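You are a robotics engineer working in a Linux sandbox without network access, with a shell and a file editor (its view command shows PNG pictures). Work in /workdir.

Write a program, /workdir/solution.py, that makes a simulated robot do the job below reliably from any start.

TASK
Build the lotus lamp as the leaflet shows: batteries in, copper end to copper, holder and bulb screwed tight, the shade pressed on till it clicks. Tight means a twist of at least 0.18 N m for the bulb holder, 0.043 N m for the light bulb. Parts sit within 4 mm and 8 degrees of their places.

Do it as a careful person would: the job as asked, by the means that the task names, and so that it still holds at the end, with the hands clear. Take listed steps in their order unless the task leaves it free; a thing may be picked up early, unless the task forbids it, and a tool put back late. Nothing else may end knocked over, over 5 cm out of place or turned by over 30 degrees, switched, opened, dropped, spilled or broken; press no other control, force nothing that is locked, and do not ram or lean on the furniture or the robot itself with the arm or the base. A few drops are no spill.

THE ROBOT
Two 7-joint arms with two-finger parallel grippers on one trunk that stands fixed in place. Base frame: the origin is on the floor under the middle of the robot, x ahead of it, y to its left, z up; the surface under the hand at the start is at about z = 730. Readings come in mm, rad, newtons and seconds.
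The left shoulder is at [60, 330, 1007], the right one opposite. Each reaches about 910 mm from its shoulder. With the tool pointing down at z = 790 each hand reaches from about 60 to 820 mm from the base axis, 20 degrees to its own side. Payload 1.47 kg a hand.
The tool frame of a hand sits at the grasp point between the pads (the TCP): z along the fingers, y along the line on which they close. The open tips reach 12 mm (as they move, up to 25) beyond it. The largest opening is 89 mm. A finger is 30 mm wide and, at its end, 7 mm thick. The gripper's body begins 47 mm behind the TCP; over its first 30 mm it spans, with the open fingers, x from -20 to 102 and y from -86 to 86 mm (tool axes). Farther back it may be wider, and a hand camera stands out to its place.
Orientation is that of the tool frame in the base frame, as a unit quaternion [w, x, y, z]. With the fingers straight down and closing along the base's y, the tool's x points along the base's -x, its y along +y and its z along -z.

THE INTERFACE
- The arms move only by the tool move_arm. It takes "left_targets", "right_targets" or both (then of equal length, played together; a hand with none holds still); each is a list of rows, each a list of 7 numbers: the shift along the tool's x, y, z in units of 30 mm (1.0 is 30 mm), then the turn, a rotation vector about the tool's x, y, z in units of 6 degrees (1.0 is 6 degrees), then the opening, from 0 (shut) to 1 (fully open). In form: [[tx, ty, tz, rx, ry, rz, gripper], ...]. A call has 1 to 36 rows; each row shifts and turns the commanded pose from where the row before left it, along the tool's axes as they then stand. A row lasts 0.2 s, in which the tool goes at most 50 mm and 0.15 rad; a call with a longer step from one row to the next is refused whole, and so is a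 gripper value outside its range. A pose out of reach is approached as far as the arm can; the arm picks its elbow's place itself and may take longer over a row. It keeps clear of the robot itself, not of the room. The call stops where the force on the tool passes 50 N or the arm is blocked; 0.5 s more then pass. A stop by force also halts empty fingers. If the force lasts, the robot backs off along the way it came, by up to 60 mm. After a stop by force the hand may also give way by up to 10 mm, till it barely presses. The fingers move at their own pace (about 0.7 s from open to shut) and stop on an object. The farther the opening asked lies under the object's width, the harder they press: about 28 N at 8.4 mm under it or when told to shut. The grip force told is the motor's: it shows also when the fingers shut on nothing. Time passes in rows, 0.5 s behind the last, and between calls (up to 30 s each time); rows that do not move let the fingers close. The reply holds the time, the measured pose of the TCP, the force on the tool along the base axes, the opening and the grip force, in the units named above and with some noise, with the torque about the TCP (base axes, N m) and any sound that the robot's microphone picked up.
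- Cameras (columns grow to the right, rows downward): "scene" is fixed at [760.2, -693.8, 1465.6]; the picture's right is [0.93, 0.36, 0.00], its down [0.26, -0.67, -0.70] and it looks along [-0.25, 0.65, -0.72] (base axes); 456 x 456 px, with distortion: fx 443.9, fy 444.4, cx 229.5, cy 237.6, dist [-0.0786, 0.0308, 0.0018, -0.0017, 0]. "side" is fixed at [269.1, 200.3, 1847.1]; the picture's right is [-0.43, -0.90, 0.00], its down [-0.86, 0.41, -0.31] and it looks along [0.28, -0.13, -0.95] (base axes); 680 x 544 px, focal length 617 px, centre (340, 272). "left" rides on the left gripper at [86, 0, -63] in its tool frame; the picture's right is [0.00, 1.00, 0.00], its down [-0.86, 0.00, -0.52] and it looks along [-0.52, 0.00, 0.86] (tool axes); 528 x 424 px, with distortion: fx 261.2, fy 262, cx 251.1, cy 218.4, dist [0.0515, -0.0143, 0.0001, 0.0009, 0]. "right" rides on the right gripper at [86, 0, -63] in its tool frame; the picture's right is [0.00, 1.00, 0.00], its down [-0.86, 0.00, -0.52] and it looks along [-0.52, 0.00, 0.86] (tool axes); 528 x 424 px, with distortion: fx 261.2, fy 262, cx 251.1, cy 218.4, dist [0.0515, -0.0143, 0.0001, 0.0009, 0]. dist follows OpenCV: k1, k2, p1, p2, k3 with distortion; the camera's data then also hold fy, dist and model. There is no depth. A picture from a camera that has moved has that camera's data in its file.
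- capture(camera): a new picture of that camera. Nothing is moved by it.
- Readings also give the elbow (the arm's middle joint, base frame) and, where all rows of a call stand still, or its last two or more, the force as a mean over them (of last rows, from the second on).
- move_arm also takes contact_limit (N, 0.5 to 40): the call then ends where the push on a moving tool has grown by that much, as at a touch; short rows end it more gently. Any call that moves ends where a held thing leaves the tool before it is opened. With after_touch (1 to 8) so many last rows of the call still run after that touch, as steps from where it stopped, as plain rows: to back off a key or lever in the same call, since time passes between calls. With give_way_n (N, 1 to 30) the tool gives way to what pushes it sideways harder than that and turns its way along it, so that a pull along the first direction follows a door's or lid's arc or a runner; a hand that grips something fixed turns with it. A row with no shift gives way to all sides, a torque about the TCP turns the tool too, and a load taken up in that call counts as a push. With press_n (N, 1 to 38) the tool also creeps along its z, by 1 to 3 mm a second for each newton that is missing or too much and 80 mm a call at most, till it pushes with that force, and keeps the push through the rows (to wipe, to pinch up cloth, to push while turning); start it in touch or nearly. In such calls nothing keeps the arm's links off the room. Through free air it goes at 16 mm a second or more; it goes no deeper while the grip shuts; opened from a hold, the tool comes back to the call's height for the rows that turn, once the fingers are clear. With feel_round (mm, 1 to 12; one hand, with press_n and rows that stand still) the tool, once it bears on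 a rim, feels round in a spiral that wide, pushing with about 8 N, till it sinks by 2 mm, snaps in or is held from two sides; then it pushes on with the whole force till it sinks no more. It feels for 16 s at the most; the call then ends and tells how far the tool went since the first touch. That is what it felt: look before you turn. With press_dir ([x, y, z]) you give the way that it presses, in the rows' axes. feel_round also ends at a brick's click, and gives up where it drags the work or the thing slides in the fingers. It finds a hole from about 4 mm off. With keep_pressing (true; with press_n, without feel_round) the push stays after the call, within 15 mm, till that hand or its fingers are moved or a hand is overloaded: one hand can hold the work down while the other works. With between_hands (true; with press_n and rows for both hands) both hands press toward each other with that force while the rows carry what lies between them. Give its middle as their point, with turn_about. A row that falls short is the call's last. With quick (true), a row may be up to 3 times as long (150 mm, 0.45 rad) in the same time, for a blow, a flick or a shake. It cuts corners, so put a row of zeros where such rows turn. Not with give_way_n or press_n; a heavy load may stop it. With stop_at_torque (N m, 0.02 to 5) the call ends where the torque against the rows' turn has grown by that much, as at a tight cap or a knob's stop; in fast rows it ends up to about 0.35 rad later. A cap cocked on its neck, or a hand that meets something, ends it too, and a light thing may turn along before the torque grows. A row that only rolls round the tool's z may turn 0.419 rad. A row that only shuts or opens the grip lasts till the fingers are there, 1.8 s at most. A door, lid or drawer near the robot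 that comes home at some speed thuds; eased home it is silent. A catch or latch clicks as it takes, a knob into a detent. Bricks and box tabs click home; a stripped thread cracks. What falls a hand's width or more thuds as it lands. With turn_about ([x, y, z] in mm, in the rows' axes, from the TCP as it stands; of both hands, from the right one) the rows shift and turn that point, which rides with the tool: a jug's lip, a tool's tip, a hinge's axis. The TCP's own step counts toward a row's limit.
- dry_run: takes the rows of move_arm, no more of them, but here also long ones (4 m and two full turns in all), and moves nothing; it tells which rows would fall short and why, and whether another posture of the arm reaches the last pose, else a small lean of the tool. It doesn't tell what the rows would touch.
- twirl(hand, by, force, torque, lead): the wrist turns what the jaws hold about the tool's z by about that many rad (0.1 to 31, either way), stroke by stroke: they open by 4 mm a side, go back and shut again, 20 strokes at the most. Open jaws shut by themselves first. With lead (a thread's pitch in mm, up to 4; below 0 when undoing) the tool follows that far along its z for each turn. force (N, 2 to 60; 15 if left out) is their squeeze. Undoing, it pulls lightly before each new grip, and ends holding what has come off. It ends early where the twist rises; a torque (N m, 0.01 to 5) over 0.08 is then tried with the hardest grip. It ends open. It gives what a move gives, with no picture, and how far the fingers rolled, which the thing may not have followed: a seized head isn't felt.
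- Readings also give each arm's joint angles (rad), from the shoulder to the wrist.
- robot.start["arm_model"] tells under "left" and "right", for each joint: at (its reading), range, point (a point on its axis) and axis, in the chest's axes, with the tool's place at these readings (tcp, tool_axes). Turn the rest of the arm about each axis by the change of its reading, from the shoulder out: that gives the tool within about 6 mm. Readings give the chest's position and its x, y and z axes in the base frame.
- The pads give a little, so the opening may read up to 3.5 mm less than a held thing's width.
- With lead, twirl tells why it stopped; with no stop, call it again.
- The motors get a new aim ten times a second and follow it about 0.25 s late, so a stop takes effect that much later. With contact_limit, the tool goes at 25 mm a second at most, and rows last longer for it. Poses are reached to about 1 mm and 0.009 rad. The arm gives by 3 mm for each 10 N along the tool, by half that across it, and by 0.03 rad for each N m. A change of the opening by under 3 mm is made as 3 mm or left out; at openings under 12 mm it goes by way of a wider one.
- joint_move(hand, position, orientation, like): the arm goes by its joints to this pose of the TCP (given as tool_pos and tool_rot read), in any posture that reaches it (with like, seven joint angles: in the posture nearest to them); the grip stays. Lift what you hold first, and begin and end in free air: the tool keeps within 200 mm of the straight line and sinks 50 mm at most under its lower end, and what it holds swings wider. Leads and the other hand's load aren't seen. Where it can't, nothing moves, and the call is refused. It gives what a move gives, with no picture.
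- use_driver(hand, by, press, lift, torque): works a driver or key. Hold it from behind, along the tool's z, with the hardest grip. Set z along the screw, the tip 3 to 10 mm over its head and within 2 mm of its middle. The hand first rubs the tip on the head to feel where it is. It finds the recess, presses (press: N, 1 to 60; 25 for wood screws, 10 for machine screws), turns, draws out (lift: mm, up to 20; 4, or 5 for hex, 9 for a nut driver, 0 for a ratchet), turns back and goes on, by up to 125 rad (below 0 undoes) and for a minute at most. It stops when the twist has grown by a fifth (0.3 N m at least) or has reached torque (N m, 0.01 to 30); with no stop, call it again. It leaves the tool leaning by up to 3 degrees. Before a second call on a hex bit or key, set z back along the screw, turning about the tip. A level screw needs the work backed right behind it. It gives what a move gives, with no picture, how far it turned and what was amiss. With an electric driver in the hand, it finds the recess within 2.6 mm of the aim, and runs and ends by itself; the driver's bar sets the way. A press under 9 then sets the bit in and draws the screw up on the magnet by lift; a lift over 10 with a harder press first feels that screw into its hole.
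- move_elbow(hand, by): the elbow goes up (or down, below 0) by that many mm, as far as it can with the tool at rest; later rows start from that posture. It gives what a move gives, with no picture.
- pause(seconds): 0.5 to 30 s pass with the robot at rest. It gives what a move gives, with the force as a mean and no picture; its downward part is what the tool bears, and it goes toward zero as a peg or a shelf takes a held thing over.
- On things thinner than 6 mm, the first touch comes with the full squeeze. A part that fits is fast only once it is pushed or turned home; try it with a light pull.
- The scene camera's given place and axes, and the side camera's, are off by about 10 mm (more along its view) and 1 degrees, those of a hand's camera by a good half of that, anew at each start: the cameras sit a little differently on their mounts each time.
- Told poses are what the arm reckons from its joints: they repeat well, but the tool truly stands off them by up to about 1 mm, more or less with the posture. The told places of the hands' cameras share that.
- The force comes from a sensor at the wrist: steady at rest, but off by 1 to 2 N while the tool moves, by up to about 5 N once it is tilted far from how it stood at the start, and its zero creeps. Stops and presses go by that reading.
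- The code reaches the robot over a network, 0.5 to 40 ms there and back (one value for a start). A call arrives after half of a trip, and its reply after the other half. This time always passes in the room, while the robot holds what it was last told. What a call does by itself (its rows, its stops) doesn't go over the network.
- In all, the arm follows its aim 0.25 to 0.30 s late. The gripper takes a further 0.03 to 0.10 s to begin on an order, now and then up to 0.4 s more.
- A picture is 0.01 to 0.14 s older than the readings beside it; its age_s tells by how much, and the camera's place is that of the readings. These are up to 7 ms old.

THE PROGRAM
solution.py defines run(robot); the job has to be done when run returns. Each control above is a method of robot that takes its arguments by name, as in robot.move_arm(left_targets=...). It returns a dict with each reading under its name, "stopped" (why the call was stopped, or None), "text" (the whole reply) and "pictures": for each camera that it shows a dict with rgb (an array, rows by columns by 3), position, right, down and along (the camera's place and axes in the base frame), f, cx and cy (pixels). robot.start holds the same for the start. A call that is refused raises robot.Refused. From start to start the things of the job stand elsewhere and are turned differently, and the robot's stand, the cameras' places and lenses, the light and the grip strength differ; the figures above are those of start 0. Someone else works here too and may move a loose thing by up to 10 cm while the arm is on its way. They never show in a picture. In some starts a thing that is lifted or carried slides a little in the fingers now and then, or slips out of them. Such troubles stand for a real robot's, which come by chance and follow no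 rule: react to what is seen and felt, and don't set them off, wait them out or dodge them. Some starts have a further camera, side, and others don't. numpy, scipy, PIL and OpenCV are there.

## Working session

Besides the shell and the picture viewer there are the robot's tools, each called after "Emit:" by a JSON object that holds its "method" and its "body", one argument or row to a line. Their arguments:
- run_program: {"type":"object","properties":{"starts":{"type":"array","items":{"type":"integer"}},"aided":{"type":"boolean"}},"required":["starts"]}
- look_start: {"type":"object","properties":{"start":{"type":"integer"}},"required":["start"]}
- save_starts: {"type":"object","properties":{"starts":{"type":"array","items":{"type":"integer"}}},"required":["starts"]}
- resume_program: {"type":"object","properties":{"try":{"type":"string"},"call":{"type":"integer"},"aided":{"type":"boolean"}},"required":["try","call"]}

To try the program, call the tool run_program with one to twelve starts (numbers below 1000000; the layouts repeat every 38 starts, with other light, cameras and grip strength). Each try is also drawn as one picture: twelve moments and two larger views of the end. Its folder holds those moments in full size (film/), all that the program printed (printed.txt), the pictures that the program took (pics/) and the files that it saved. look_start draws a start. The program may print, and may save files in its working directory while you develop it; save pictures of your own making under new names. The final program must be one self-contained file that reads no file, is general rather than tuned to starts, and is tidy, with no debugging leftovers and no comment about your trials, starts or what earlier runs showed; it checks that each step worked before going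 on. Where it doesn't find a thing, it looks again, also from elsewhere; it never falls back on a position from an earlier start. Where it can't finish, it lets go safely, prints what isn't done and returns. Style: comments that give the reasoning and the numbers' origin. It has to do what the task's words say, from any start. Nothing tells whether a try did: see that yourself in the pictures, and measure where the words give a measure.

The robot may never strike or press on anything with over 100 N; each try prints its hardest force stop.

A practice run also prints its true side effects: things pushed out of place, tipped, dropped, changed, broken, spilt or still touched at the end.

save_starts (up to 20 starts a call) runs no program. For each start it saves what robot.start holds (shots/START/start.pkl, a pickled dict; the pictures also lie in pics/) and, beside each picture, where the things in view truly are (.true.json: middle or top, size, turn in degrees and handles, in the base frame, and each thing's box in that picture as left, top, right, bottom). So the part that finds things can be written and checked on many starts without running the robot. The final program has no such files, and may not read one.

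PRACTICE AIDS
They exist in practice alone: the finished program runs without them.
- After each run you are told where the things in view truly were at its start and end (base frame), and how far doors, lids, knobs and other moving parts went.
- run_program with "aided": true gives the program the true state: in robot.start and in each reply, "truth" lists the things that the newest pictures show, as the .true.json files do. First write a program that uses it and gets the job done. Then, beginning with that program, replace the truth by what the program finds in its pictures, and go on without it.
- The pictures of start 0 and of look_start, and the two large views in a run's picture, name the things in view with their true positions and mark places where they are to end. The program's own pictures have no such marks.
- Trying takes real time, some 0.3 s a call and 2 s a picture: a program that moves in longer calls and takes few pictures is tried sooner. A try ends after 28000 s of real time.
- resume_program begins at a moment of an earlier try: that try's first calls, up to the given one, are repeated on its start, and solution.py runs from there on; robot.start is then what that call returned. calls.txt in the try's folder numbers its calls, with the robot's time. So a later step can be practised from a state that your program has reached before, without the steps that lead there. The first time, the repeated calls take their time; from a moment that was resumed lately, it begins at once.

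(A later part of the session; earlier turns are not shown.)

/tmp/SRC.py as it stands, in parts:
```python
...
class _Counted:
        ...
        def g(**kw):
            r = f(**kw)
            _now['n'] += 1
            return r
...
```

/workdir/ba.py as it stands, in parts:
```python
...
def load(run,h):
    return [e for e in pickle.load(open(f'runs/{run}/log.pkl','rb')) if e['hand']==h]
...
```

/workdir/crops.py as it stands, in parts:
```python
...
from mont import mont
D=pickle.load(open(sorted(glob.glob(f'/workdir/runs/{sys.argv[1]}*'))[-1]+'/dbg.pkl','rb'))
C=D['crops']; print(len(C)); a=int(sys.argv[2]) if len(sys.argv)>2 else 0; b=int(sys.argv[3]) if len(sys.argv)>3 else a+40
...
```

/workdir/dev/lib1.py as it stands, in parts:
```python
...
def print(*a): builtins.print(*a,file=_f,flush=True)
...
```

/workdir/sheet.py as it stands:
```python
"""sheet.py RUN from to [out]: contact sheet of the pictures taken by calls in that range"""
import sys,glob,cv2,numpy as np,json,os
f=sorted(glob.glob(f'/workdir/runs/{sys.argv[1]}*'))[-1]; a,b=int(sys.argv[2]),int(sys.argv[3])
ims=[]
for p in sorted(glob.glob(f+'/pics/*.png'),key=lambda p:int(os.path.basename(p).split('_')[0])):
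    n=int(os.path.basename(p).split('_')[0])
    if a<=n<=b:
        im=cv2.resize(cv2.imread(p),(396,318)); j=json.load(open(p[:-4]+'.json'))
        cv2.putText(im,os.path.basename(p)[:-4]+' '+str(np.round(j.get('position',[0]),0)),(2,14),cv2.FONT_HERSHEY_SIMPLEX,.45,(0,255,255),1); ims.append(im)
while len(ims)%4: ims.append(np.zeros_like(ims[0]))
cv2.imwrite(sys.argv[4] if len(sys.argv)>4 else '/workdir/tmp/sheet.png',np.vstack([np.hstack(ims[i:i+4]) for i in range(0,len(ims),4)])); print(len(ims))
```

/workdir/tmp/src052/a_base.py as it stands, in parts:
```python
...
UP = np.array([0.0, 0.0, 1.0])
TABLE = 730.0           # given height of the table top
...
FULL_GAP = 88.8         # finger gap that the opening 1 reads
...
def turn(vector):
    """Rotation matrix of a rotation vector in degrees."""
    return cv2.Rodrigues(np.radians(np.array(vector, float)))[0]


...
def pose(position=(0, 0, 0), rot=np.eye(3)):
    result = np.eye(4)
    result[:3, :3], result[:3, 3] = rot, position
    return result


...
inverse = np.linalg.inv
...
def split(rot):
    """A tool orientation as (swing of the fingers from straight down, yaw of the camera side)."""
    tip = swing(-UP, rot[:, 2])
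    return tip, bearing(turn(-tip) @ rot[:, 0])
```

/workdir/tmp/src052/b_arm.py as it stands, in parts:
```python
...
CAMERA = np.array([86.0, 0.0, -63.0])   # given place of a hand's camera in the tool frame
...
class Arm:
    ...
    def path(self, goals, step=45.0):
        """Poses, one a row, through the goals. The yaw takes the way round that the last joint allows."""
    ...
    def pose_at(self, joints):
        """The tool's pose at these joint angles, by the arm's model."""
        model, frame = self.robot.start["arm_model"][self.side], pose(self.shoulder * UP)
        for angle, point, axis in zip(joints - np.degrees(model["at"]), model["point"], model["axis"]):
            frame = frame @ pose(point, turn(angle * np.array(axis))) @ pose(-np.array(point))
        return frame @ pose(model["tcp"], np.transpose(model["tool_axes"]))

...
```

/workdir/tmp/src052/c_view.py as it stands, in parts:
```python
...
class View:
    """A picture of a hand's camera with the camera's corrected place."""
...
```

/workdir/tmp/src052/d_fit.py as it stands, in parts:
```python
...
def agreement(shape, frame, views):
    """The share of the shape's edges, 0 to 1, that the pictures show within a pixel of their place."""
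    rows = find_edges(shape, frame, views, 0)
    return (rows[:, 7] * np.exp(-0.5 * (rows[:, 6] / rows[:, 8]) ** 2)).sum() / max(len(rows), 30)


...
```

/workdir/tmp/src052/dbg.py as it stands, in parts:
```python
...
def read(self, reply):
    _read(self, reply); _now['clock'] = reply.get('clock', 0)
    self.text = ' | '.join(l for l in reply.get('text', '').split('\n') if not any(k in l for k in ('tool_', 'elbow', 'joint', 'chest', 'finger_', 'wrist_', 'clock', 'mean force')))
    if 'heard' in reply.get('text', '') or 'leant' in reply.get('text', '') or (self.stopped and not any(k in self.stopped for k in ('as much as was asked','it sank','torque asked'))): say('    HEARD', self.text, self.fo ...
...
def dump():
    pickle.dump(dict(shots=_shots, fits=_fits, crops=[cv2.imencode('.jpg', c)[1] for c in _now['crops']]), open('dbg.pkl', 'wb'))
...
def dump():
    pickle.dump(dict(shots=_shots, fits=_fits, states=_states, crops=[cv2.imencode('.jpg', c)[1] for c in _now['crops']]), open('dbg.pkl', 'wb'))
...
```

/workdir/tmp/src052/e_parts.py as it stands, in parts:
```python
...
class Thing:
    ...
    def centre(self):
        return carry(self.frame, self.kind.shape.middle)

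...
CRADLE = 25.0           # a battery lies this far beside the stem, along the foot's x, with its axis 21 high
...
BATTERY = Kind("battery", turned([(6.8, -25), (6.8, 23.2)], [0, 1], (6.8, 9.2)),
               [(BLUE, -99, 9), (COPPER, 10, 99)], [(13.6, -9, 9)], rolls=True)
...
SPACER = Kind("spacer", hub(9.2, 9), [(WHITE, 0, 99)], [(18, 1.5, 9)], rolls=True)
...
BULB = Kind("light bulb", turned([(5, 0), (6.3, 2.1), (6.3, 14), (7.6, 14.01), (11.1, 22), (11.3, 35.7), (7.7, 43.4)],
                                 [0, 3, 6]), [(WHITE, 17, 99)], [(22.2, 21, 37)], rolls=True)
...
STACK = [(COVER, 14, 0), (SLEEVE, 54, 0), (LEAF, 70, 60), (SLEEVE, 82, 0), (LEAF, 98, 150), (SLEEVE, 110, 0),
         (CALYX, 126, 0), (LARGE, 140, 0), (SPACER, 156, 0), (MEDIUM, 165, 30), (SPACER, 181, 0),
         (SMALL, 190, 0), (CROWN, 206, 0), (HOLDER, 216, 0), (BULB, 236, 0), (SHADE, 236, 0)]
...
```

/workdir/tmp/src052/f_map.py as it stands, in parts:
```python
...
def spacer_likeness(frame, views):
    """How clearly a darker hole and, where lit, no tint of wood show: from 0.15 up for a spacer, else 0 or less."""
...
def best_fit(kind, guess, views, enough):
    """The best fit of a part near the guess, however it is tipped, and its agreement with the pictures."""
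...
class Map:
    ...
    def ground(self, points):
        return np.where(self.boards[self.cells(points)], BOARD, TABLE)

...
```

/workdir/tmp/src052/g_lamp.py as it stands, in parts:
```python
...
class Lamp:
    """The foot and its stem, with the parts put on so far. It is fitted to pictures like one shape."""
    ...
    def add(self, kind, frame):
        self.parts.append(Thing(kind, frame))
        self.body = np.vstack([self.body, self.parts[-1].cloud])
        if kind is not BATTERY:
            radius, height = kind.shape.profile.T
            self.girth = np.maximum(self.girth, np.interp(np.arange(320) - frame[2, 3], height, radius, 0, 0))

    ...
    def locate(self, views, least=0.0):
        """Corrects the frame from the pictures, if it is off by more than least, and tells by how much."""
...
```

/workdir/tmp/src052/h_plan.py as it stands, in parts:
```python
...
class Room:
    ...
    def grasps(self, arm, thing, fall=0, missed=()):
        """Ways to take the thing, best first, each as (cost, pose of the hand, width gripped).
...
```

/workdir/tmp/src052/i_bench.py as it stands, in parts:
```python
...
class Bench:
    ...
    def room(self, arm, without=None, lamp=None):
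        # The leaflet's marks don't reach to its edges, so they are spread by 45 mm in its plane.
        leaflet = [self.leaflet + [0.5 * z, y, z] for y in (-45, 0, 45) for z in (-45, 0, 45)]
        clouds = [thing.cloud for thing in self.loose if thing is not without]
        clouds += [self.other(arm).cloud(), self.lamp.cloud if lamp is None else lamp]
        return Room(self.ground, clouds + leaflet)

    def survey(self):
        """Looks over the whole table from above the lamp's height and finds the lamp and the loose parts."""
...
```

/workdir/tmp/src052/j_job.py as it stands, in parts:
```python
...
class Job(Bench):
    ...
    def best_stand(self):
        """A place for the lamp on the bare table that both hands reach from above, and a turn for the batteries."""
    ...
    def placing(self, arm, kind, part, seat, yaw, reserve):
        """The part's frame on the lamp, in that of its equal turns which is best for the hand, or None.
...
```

```bash
cd /workdir && cat > off.py <<'EOF'
"""offline helpers: rebuild a job's knowledge from the pictures of a final-build run"""
import sys,glob,json,os,pickle,numpy as np,cv2
os.chdir('/tmp')
exec(''.join(open(f).read() for f in sorted(glob.glob('/workdir/src/[a-z]_*.py'))))
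np.set_printoptions(precision=2,suppress=True,linewidth=200)
def say(*a): print(*a)
def draw(*a): pass
class R: start=pickle.load(open('/workdir/shots/0/start.pkl','rb'))
CAMROT=np.array([[0,1,0],[-np.cos(np.radians(31)),0,-np.sin(np.radians(31))],[-np.sin(np.radians(31)),0,np.cos(np.radians(31))]]).T
def names(run):
    f=sorted(glob.glob(f'/workdir/runs/{run}*'))[-1]
    return sorted(((int(os.path.basename(p).split('_')[0]),os.path.basename(p)[:-4].split('_')[1],p) for p in glob.glob(f+'/pics/*.png')))
def view_of(job,entry,gap=FULL_GAP):
    n,side,p=entry; j=json.load(open(p[:-4]+'.json')); j['rgb']=cv2.imread(p)[...,::-1]
    arm=job.arms[side=='right']; rot=Rotation.from_matrix(np.array([j['right'],j['down'],j['along']]).T@CAMROT.T).as_matrix()
    arm.pose=arm.command=pose(j['position']-rot@CAMERA,rot); arm.gap=gap
    v=View(j,arm); v.number=n; return v
def surveys(run):
    N=[e for e in names(run) if e[0]>0]; out=[]
    for i,e in enumerate(N):
        j=json.load(open(e[2][:-4]+'.json'))
        if e[1]=='left' and np.linalg.norm(np.array(j['position'])[:2]-[540,515])<6 and j['position'][2]>1120: out.append(N[i:i+16])
    return out
def fake_survey(job,entries):
    it=iter(entries)
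    for a in job.arms:
        a.rest=lambda *x:None; a.move=lambda *x,**k:None; a.look=lambda: view_of(job,next(it))
    job.survey()
    for a in job.arms:
        del a.rest,a.move,a.look
        a.joints=np.array([-15-7*a.sign,-26,0,122,0,84,0.]); a.pose=a.command=a.pose_at(a.joints); a.elbow=a.shoulder+[0,0,290]
def stack_to(job,kind,nth=0):
    for side in (1,-1): job.lamp.add(BATTERY,pose([0,side*CRADLE,21],turn([0,90*side,0])))
    for k,seat,yaw in STACK:
        if k is kind:
            if nth==0: return seat,yaw
            nth-=1
        job.lamp.add(k,pose(UP*seat,turn(UP*(yaw-90))))
EOF
cat > t63.py <<'EOF'
exec(open('/workdir/off.py').read())
run=sys.argv[1]; S=surveys(run); print([s[0][0] for s in S])
job=Job(R); fake_survey(job,S[0]); print(job.lamp.frame[:3,3], job.best_stand()[:3,3])
x,y,yaw=map(float,sys.argv[2:5]); job.lamp=Lamp(pose([x,y,TABLE],turn(UP*(yaw-90*int(sys.argv[6])))))
seat,yaw=stack_to(job,BULB)
fake_survey(job,S[int(sys.argv[5])])
print('lamp',job.lamp.frame[:3,3],'best',job.best_stand()[:3,3])
for v in job.map.views+[]: pass
pickle.dump(dict(lamp=job.lamp.frame,loose=[(t.kind.name,t.frame) for t in job.loose],leaflet=job.leaflet,boards=job.map.boards,table=job.map.table),open(f'/workdir/tmp/{run}.pkl','wb'))
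t=[t for t in job.loose if t.kind is BULB][0]
for arm in job.arms:
    G=list(itertools.islice(job.room(arm,t).grasps(arm,t,0,[]),80)); print(arm.side,len(G),[round(g[0]) for g in G[:10]])
    print(sum(job.placing(arm,BULB,inverse(g[1])@t.frame,seat,yaw,True) is not None for g in G))
EOF
time python t63.py 052_start258 473 46 152 2 0
```

```text
[8, 153, 748, 811, 873, 935, 997, 1060, 1122]
  mounts sd [0.03 0.06 0.09 0.   0.   0.01] marks [-0.59 -0.15  3.66  0.37  0.6   0.28] 343
  mount [ 0.07 -1.03  2.43  0.37  0.6   0.27]
  mounts sd [0.06 0.12 0.12 0.   0.   0.01] marks [-0.78  1.67 -5.37 -0.31  0.02  0.01] 238
  mount [-1.96  2.07 -4.83 -0.31  0.03  0.03]
    lamp 0.78 [512.05  49.82 730.  ] 41.8 [ 0.01 -0.01]
   foot cover [ 590.16 -412.9   751.2 ] [ 0.03 -0.08  1.  ] (0.87, 0.66)
   large petal tier [539.62 487.63 742.6 ] [-0.02  0.02  1.  ] (0.8, 0.92)
   medium petal tier [593.75 252.15 743.66] [-0.02 -0.    1.  ] (0.66, 0.91)
   leaf pair [ 617.73 -180.21  739.25] [0.49 0.06 0.87] (0.67, 0.88)
   leaf pair [ 501.02 -168.91  740.4 ] [-0.11  0.    0.99] (0.59, 0.9)
   calyx [321.83 318.39 743.84] [-0.04  0.02  1.  ] (0.43, 0.88)
   shade [ 375.82 -433.43  750.63] [ 0.88 -0.46  0.07] (0.61, 0.94)
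   battery [ 341.69 -118.56  745.07] [1.   0.01 0.02] (0.54, 0.87)
   battery [ 340.35 -182.59  742.27] [ 1.   -0.02  0.06] (0.5, 0.86)
   bulb holder [ 419.34 -272.9   751.69] [0.05 0.01 1.  ] (0.53, 0.78)
   stamen crown [364.05 169.21 742.29] [ 0.01 -0.03  1.  ] (0.59, 0.92)
   stem sleeve [ 283.11 -147.75  741.18] [-0.58  0.02 -0.82] (0.5, 0.79)
   stem sleeve [ 371.54 -311.76  742.54] [0.14 0.04 0.99] (0.52, 0.73)
   stem sleeve [ 317.15 -340.04  739.71] [-0.52 -0.65 -0.56] (0.49, 0.75)
   small petal tier [366.18 478.25 743.  ] [-0.    0.01  1.  ] (0.73, 0.79)
   light bulb [643.98  23.9  742.92] [-0.82  0.57  0.03] (0.76, 0.61)
   spacer [311.02 193.24 742.63] [-0.1  -0.03 -0.99] (0.61, 0.92)
   spacer [406.37 371.35 741.36] [-0.08  0.03 -1.  ] (0.62, 0.88)
   wooden ring [ 342.92 -272.23  741.9 ] [-0.4  -0.29  0.87] (0.4, 0.63)
[512.05  49.82 730.  ] [472.  46. 730.]
    lamp 0.39 [472.78  46.11 730.  ] 151.9 [-0.22  0.11]
    SEARCHED 0.56 [472.6   45.98 730.  ] 119.2 [-0. -0.  1.]
   shade [ 375.82 -433.17  750.9 ] [ 0.89 -0.45  0.08] (0.59, 0.94)
   light bulb [644.06  23.97 742.68] [-0.82  0.57  0.03] (0.79, 0.64)
   wooden ring [ 342.64 -273.41  741.09] [-0.46  0.01  0.89] (0.4, 0.65)
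lamp [472.6   45.98 730.  ] best [472.6   45.98 730.  ]
left 0 []
0
right 14 [20, 22, 23, 25, 30, 43, 45, 49, 61, 73]
5
real	1m58.466s
user	2m1.152s
sys	0m1.512s
```

```bash
cd /workdir && time python t63.py 052_start251 585 135 -25 2 1 2>&1 | grep -v -E "tier|leaf|sleeve|battery|mounts"
```

```text
[8, 561, 754, 812, 869, 926, 983]
  mount [-3.92  2.35  1.44 -0.31 -0.13 -0.28]
  mount [-3.7   3.26  9.64 -0.41 -0.23 -0.09]
    lamp 0.81 [584.82 174.29 730.  ] 43.0 [0.02 0.  ]
   foot cover [ 682.29 -256.28  756.16] [-0.    0.01  1.  ] (0.78, 0.77)
   calyx [554.22 457.38 741.53] [-0.05  0.    1.  ] (0.42, 0.88)
   shade [ 467.43 -293.74  752.5 ] [-0.98  0.17  0.13] (0.74, 0.92)
   bulb holder [588.78  55.63 750.81] [0.01 0.11 0.99] (0.53, 0.73)
   stamen crown [431.59 333.14 736.84] [ 0.16 -0.02  0.99] (0.48, 0.81)
   light bulb [429.16  68.06 740.73] [ 0.64  0.77 -0.01] (0.68, 0.71)
   spacer [600.55 601.08 738.31] [ 0.01  0.14 -0.99] (0.68, 0.95)
   spacer [590.4  655.6  735.77] [-0.02 -0.54 -0.84] (0.5, 0.76)
   wooden ring [ 506.5  -128.38  739.94] [-0.24  0.19  0.95] (0.34, 0.69)
[584.82 174.29 730.  ] [488. 142. 730.]
    lamp 0.07 [584.18 133.45 730.  ] -115.7 [-0.82 -1.55]
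    SEARCHED 0.64 [483.91 145.61 730.  ] -113.6 [-0.  0.  1.]
   shade [ 467.59 -293.9   752.66] [-0.98  0.17  0.13] (0.74, 0.92)
   light bulb [428.11  68.58 739.43] [0.65 0.76 0.01] (0.64, 0.8)
   wooden ring [ 505.43 -127.03  740.81] [-0.1   0.04  0.99] (0.35, 0.67)
lamp [483.91 145.61 730.  ] best [483.91 145.61 730.  ]
left 1 [97]
0
right 1 [98]
0
real	1m32.766s
user	1m35.808s
sys	0m1.352s
```

```bash
cd /workdir && cat > t64.py <<'EOF'
exec(open('/workdir/off.py').read())
run=sys.argv[1]; S=surveys(run)
job=Job(R)
job.arms[0].mount=np.array([-3.92,2.35,1.44,-0.31,-0.13,-0.28]); job.arms[1].mount=np.array([-3.7,3.26,9.64,-0.41,-0.23,-0.09])
job.lamp=Lamp(pose([484,145.6,TABLE],turn(UP*-113.6))); stack_to(job,BULB)
for s in S[2:]:
    views=[view_of(job,e) for e in s]
    job.lamp.locate(sorted(views, key=lambda view: np.linalg.norm(view.eye - job.lamp.frame[:3, 3]))[:4]); print(s[0][0],job.lamp.frame[:3,3])
EOF
time python t64.py 052_start251; python sheet.py 052_start251 1000 1075
```

```text
    lamp 0.66 [484.28 145.79 730.  ] -113.7 [0.28 0.19]
754 [484.28 145.79 730.  ]
    lamp 0.67 [484.36 145.62 729.99] -113.7 [ 0.08 -0.17]
812 [484.36 145.62 729.99]
    lamp 0.65 [484.2  145.58 729.99] -113.7 [-0.16 -0.04]
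869 [484.2  145.58 729.99]
    lamp 0.67 [484.06 145.5  729.99] -113.6 [-0.14 -0.08]
926 [484.06 145.5  729.99]
    lamp 0.66 [484.3  145.74 729.99] -113.7 [0.23 0.24]
983 [484.3  145.74 729.99]
24
real	0m4.508s
user	0m4.516s
sys	0m0.152s
```

View /workdir/tmp/sheet.png

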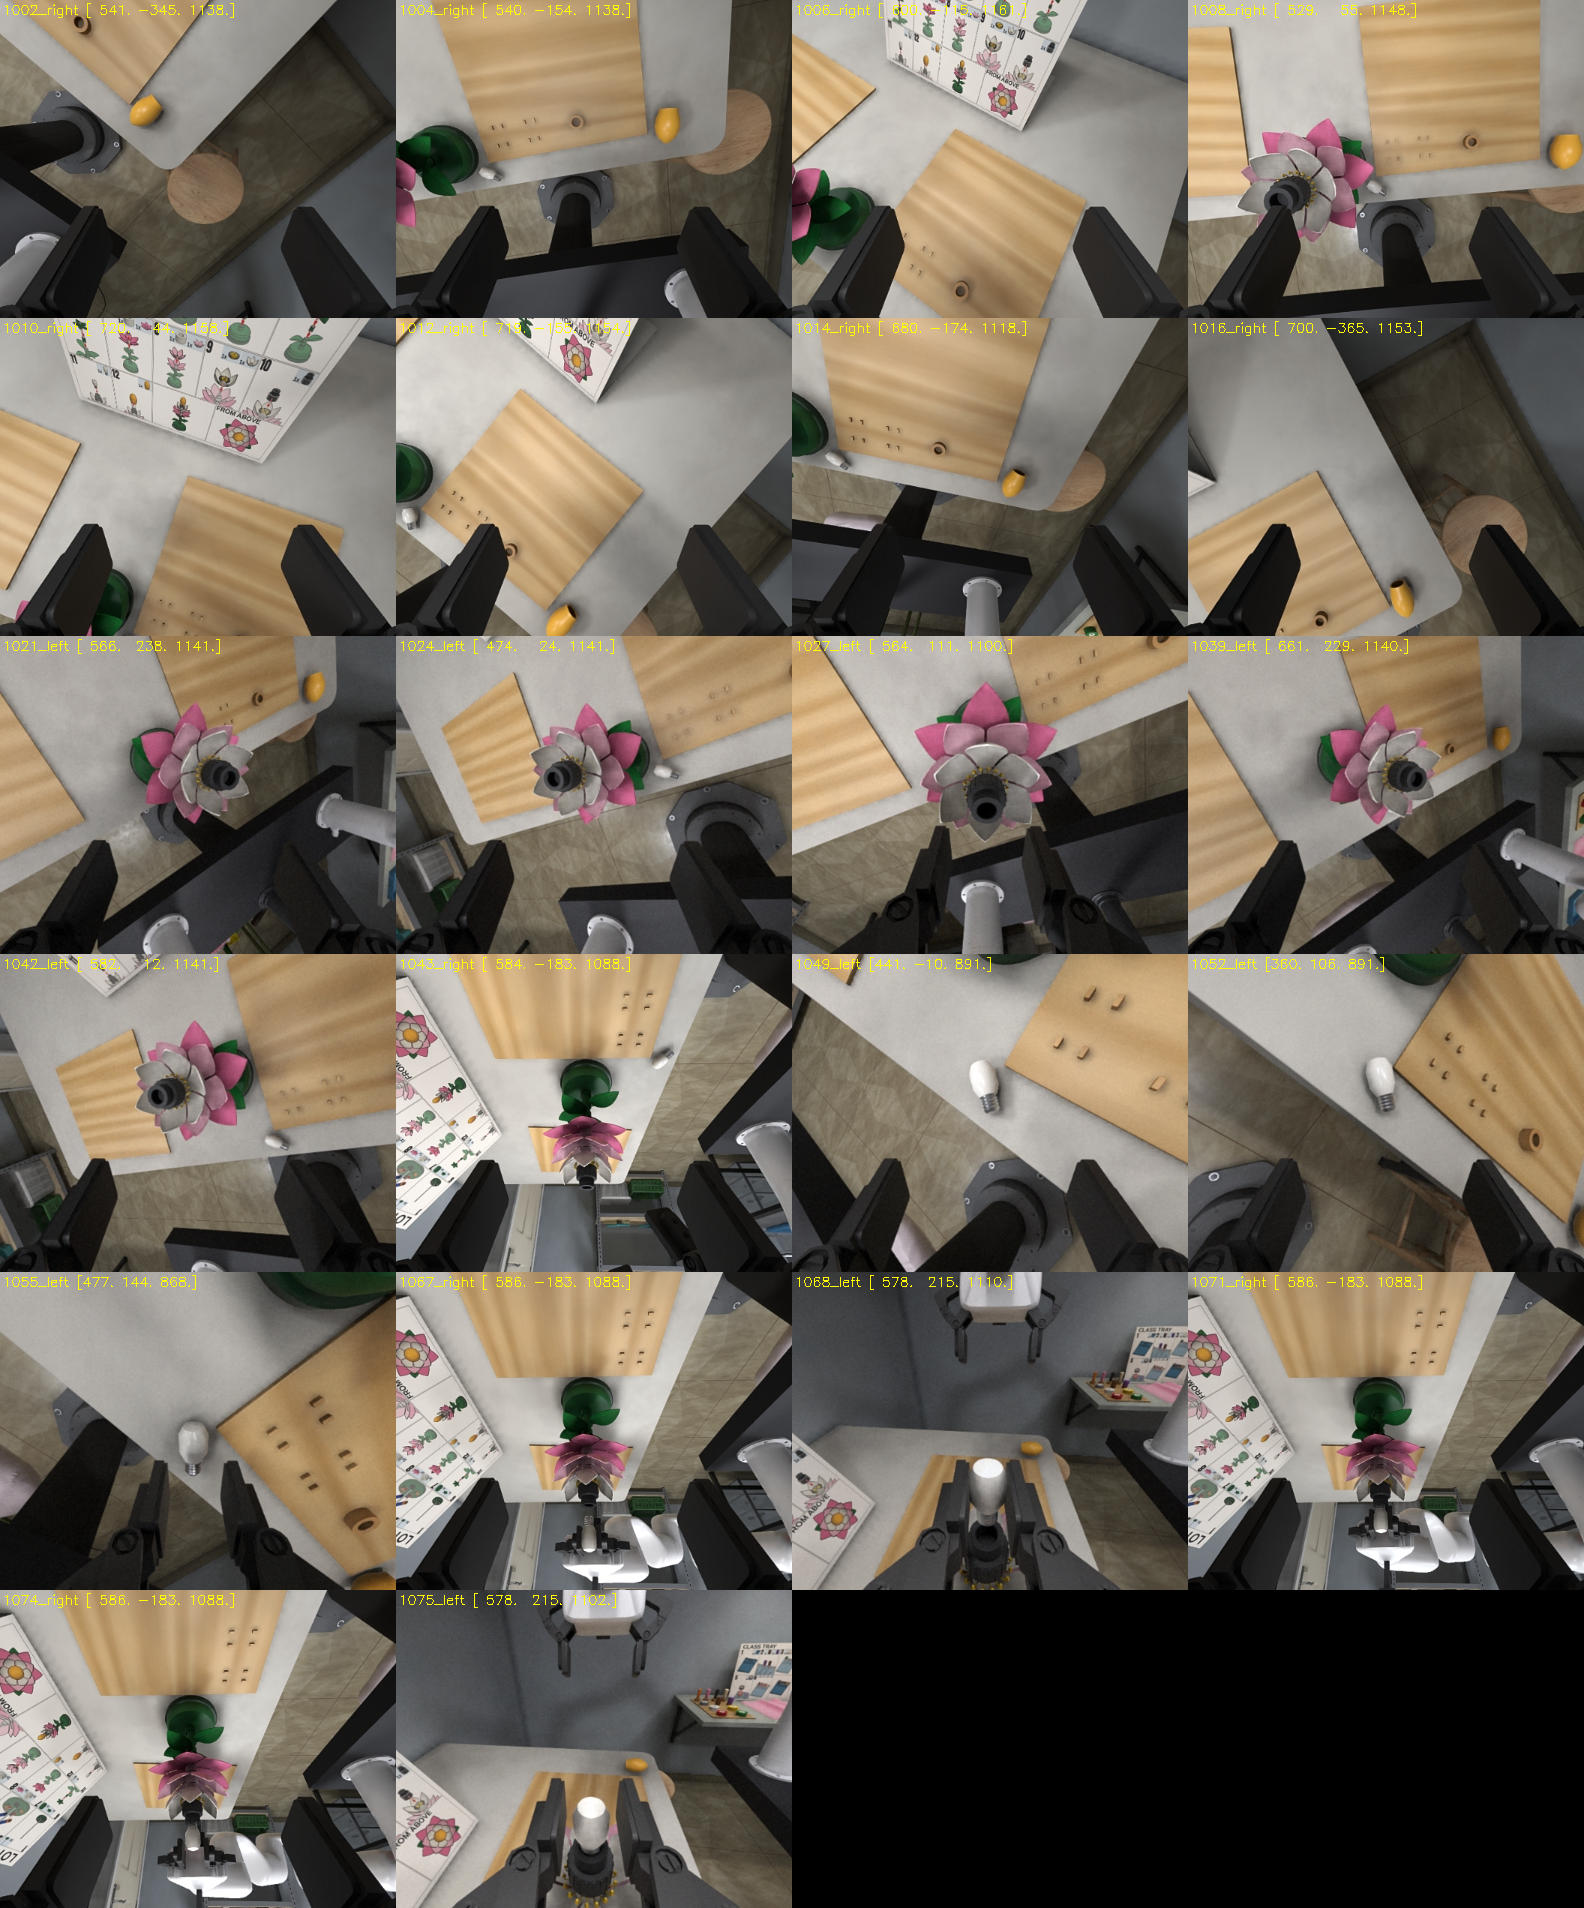

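```bash
cd /workdir && cat > t65.py <<'EOF'
exec(open('/workdir/off.py').read())
run=sys.argv[1]; S=surveys(run); print([s[0][0] for s in S]); print([e[0] for e in names(run)][100:])
EOF
python t65.py 052_start248; python t65.py 052_start251
```

```text
[8, 470, 610, 673, 735, 798, 864, 937]
[382, 385, 388, 391, 402, 403, 407, 410, 411, 412, 415, 418, 421, 432, 433, 437, 440, 441, 442, 445, 449, 452, 455, 458, 470, 472, 474, 476, 478, 480, 482, 484, 488, 490, 492, 494, 496, 499, 501, 503, 510, 513, 514, 518, 521, 524, 534, 535, 539, 542, 543, 544, 548, 551, 560, 572, 573, 577, 581, 582, 583, 586, 589, 592, 595, 598, 610, 612, 614, 616, 618, 620, 622, 624, 628, 630, 632, 634, 636, 638, 640, 642, 650, 653, 654, 657, 660, 663, 666, 673, 675, 677, 679, 681, 683, 685, 687, 691, 693, 695, 697, 699, 701, 703, 705, 713, 716, 717, 720, 723, 726, 729, 735, 737, 739, 741, 743, 745, 747, 749, 754, 756, 758, 760, 762, 764, 766, 768, 775, 779, 780, 783, 786, 789, 792, 798, 800, 802, 804, 806, 808, 810, 812, 816, 818, 820, 822, 825, 827, 829, 831, 838, 841, 842, 845, 848, 852, 855, 864, 866, 868, 870, 872, 874, 876, 878, 882, 884, 886, 888, 890, 892, 894, 896, 902, 905, 908, 920, 923, 924, 927, 930, 937, 939, 941, 943, 945, 947, 949, 951, 956, 958, 960, 962, 964, 966, 968, 970, 977, 980, 981, 984, 987, 990, 994, 997, 1008, 1009, 1014, 1017, 1018, 1019, 1022, 1025, 1028, 1041, 1042, 1046, 1049, 1050, 1051, 1054, 1057, 1060, 1070, 1071, 1075, 1078, 1079, 1080, 1085, 1088, 1089, 1093, 1096, 1099, 1109, 1110, 1114, 1117, 1118, 1119, 1122, 1128, 1129, 1132, 1135, 1138, 1149, 1150, 1155, 1158, 1159, 1160, 1164, 1169, 1170, 1173, 1176, 1179, 1189, 1190, 1195, 1198, 1199, 1200, 1203]
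[8, 561, 754, 812, 869, 926, 983]
[383, 388, 391, 392, 395, 398, 401, 412, 413, 417, 420, 421, 425, 433, 434, 438, 446, 447, 448, 451, 454, 457, 468, 469, 473, 476, 477, 478, 481, 484, 487, 498, 499, 503, 506, 507, 508, 511, 514, 518, 530, 531, 535, 538, 539, 540, 543, 546, 550, 561, 563, 565, 567, 569, 571, 573, 575, 579, 581, 584, 586, 588, 590, 592, 594, 601, 604, 605, 608, 611, 615, 625, 626, 630, 633, 634, 635, 638, 641, 645, 657, 658, 662, 665, 666, 667, 670, 673, 676, 687, 688, 692, 695, 696, 697, 702, 705, 708, 721, 722, 725, 728, 729, 730, 733, 739, 740, 746, 749, 754, 756, 758, 760, 762, 764, 766, 768, 772, 774, 776, 778, 781, 783, 785, 787, 794, 797, 798, 803, 806, 812, 814, 816, 818, 820, 822, 824, 826, 830, 832, 834, 836, 838, 840, 842, 844, 851, 854, 855, 861, 864, 869, 871, 873, 875, 877, 879, 881, 883, 887, 889, 891, 893, 895, 897, 899, 901, 909, 912, 913, 918, 921, 926, 928, 930, 932, 934, 936, 938, 940, 945, 947, 949, 951, 953, 955, 957, 959, 966, 969, 970, 975, 978, 983, 985, 988, 990, 992, 994, 996, 998, 1002, 1004, 1006, 1008, 1010, 1012, 1014, 1016, 1021, 1024, 1027, 1039, 1042, 1043, 1049, 1052, 1055, 1067, 1068, 1071, 1074, 1075, 1076, 1079, 1085, 1086, 1091, 1094, 1095, 1098, 1101, 1106, 1109, 1110, 1115, 1118, 1121, 1133, 1134, 1139, 1142, 1143, 1144, 1147]
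```

```bash
cd /workdir && cat > sheet.py <<'EOF'
"""sheet.py RUN n n n... : contact sheet of those pictures (a-b for ranges)"""
import sys,glob,cv2,numpy as np,json,os
f=sorted(glob.glob(f'/workdir/runs/{sys.argv[1]}*'))[-1]
want=[(int(a.split('-')[0]),int(a.split('-')[-1])) for a in sys.argv[2:]]
ims=[]
for p in sorted(glob.glob(f+'/pics/*.png'),key=lambda p:int(os.path.basename(p).split('_')[0])):
    n=int(os.path.basename(p).split('_')[0])
    if any(a<=n<=b for a,b in want):
        im=cv2.resize(cv2.imread(p),(396,318)); j=json.load(open(p[:-4]+'.json'))
        cv2.putText(im,os.path.basename(p)[:-4]+' '+str(np.round(j.get('position',[0]),0)),(2,14),cv2.FONT_HERSHEY_SIMPLEX,.45,(0,255,255),1); ims.append(im)
while len(ims)%4: ims.append(np.zeros_like(ims[0]))
cv2.imwrite('/workdir/tmp/sheet.png',np.vstack([np.hstack(ims[i:i+4]) for i in range(0,len(ims),4)])); print(len(ims))
EOF
python sheet.py 052_start248 445-458 586-598 657-666 720-723 984-997
```

```text
24
```

View /workdir/tmp/sheet.png

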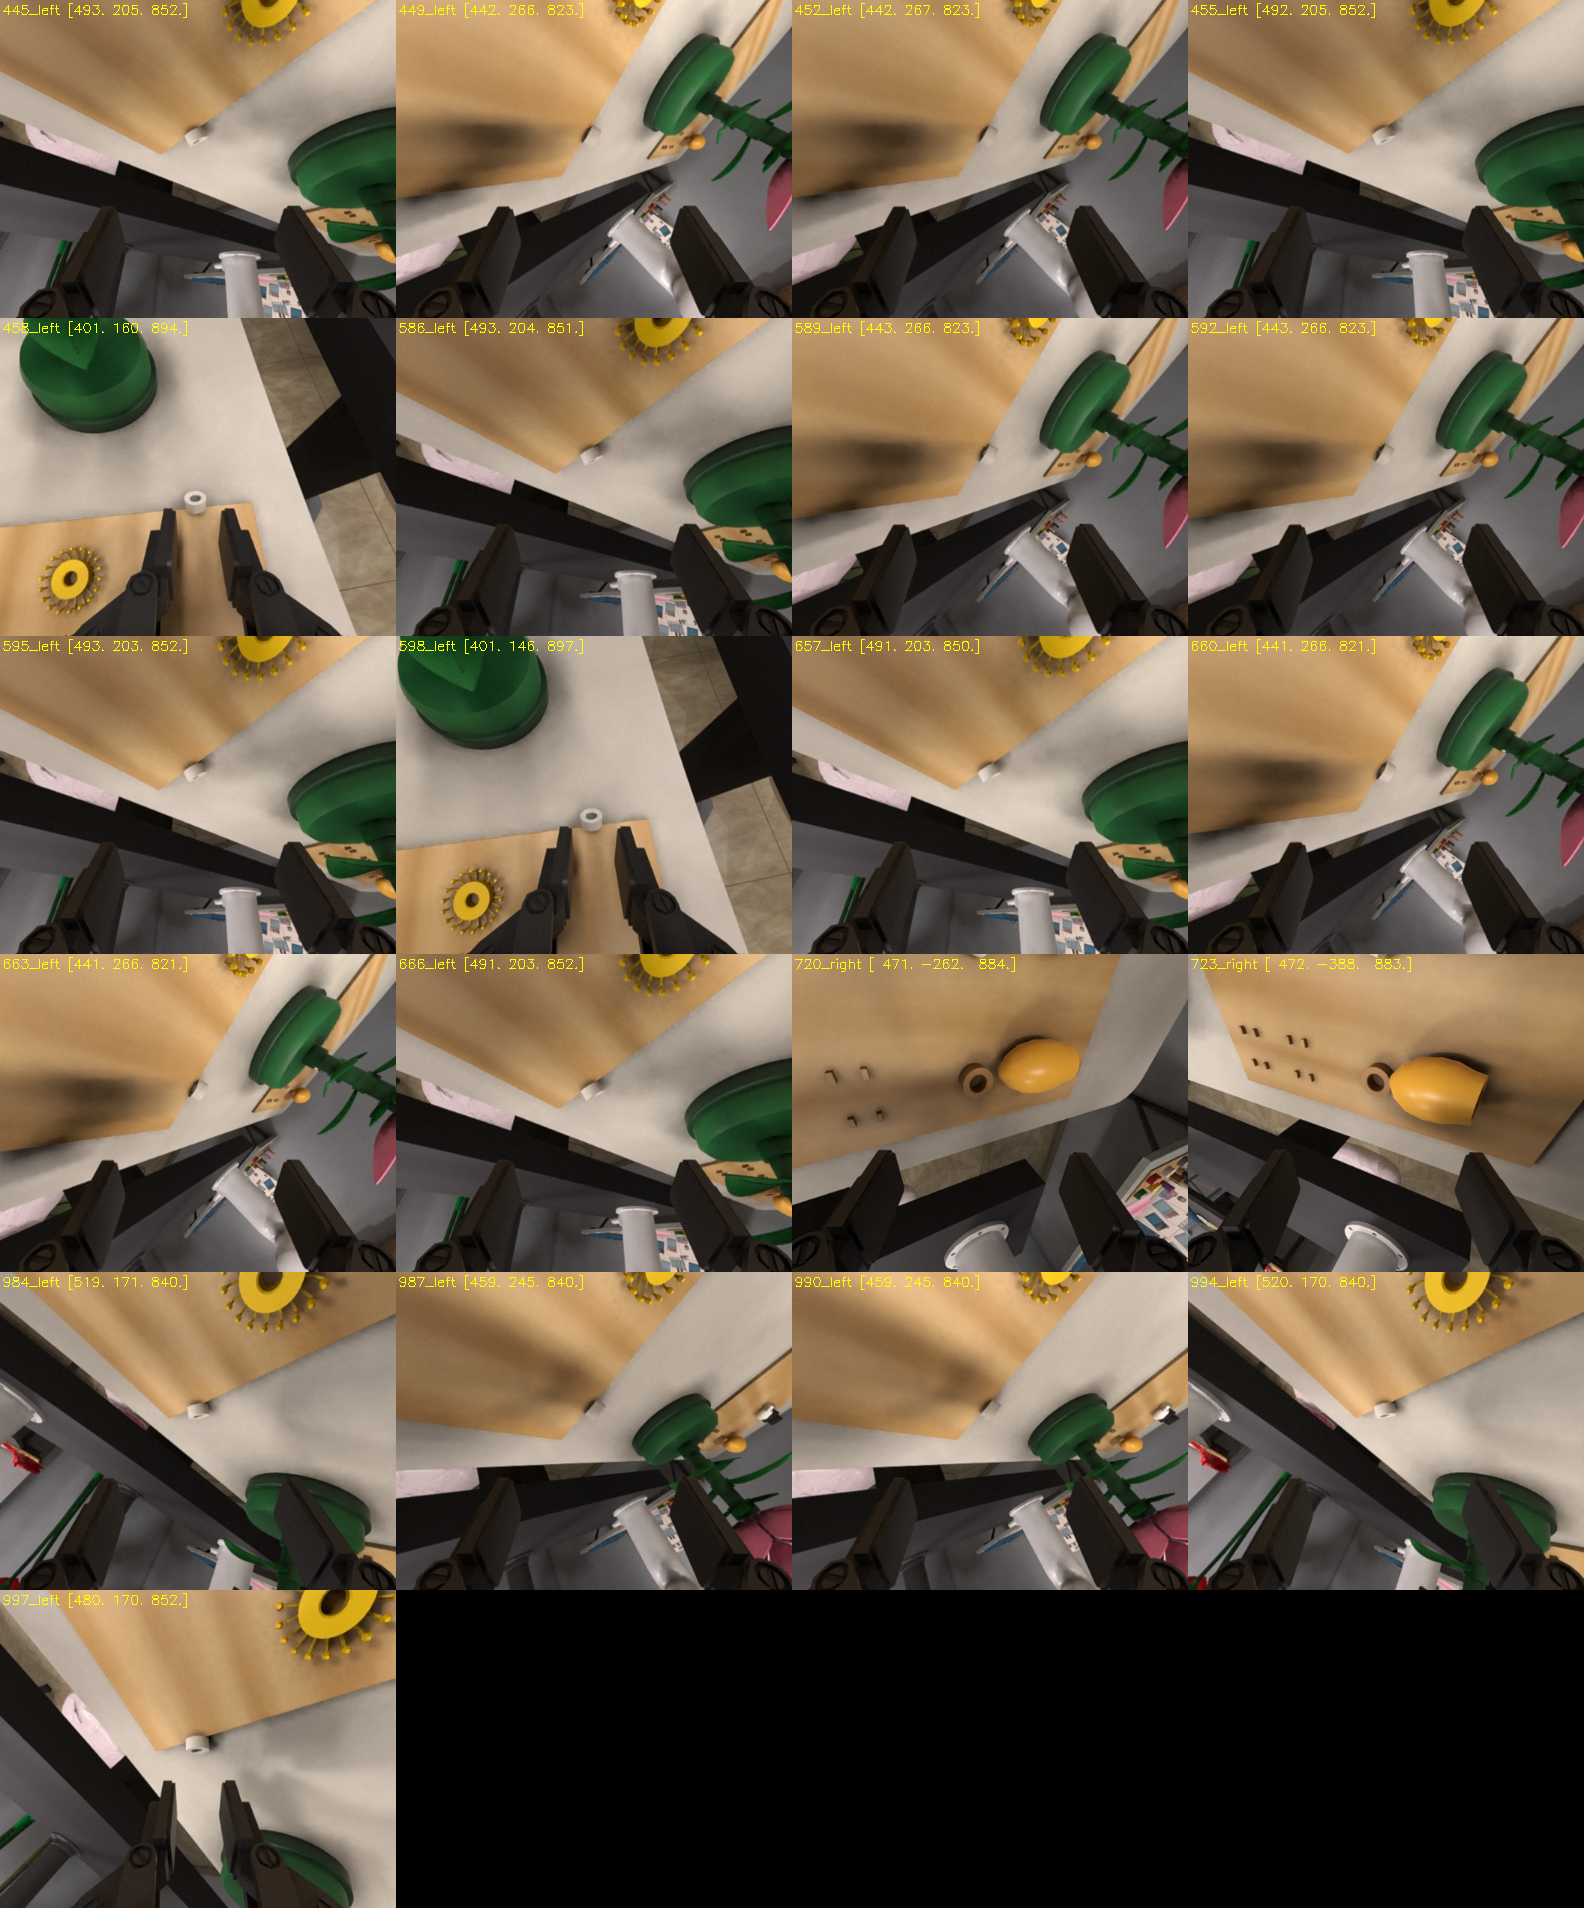

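```bash
cd /workdir && cat > t66.py <<'EOF'
exec(open('/workdir/off.py').read())
run='052_start248'; S=surveys(run); N={e[0]:e for e in names(run)}
job=Job(R); fake_survey(job,S[0]); print(job.lamp.frame[:3,3], job.best_stand())
pickle.dump(dict(mounts=[a.mount for a in job.arms],lamp=job.best_stand(),loose=[(t.kind.name,t.frame) for t in job.loose],leaflet=job.leaflet,boards=job.map.boards,table=job.map.table),open(f'/workdir/tmp/{run}.pkl','wb'))
t=min((t for t in job.loose if t.kind is SPACER),key=lambda t:t.centre[1])
for ns in ([445,449],[445,449,452,455],[586,589,592,595],[657,660,663,666],[984,987,990,994],[445,449,458]):
    views=[view_of(job,N[n],27 if n==458 else FULL_GAP) for n in ns]
    f,s=best_fit(SPACER,t.frame,views,0.78); print(ns,round(s,2),Thing(SPACER,f).centre,f[:3,2],spacer_likeness(f,views),agreement(SPACER.shape,f,views))
print(job.map.ground(np.array([[391,y,0] for y in range(110,150,2)])))
EOF
time python t66.py | grep -v -E "tier|leaf|sleeve|battery|mounts"
```

```text
  mount [-5.29  0.91 -4.08 -0.05 -0.29  0.34]
  mount [-1.82  5.55  1.07 -0.57  0.4  -0.74]
    lamp 0.84 [571.53  13.43 730.  ] 18.7 [ 0.01 -0.01]
   foot cover [ 657.5  -454.39  752.98] [ 0.05 -0.05  1.  ] (0.86, 0.71)
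   calyx [458.64 263.04 742.4 ] [-0.04 -0.02  1.  ] (0.39, 0.88)
   shade [ 400.65 -371.35  757.49] [-0.06  0.99 -0.13] (0.47, 0.94)
   bulb holder [ 492.24 -383.17  751.8 ] [0.01 0.01 1.  ] (0.5, 0.88)
   stamen crown [486.75 167.47 741.76] [0.02 0.02 1.  ] (0.59, 0.96)
   light bulb [ 490.91 -312.61  749.14] [-0.69 -0.7  -0.21] (0.66, 0.74)
   spacer [394.79 298.36 739.69] [-0.16  0.01 -0.99] (0.65, 0.91)
   spacer [392.06 129.42 739.36] [-0.04 -0.62  0.78] (0.55, 0.72)
   wooden ring [ 390.9  -323.71  741.75] [-0.01 -0.03  1.  ] (0.37, 0.75)
[571.53  13.43 730.  ] [[  0.61   0.79   0.   466.  ]
 [ -0.79   0.61   0.   -16.  ]
 [  0.     0.     1.   730.  ]
 [  0.     0.     0.     1.  ]]
[445, 449] 0.58 [390.82 127.2  736.97] [-0.08 -0.65  0.75] 0.171923101749626 0.5789947963534853
[445, 449, 452, 455] 0.56 [390.7  127.26 737.22] [-0.09 -0.63  0.77] 0.1577089363088194 0.558032062221136
[586, 589, 592, 595] 0.39 [390.5  126.27 739.21] [ 0.    0.52 -0.85] -0.008239893222596608 0.5495966364127823
[657, 660, 663, 666] 0.36 [394.94 144.67 747.79] [ 0.02 -0.84  0.54] 0.26195817426122386 0.36261724539834495
[984, 987, 990, 994] 0.66 [390.33 125.68 738.59] [ 0.04  0.64 -0.77] 0.16928254102239906 0.659234587046128
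[445, 449, 458] 0.62 [391.52 128.19 737.61] [-0.07 -0.65  0.76] 0.28214471660147067 0.6196314647968905
[730. 730. 730. 730. 730. 730. 730. 730. 730. 730. 730. 736. 736. 736. 736. 736. 736. 736. 736. 736.]
real	0m37.905s
user	0m40.544s
sys	0m1.182s
```

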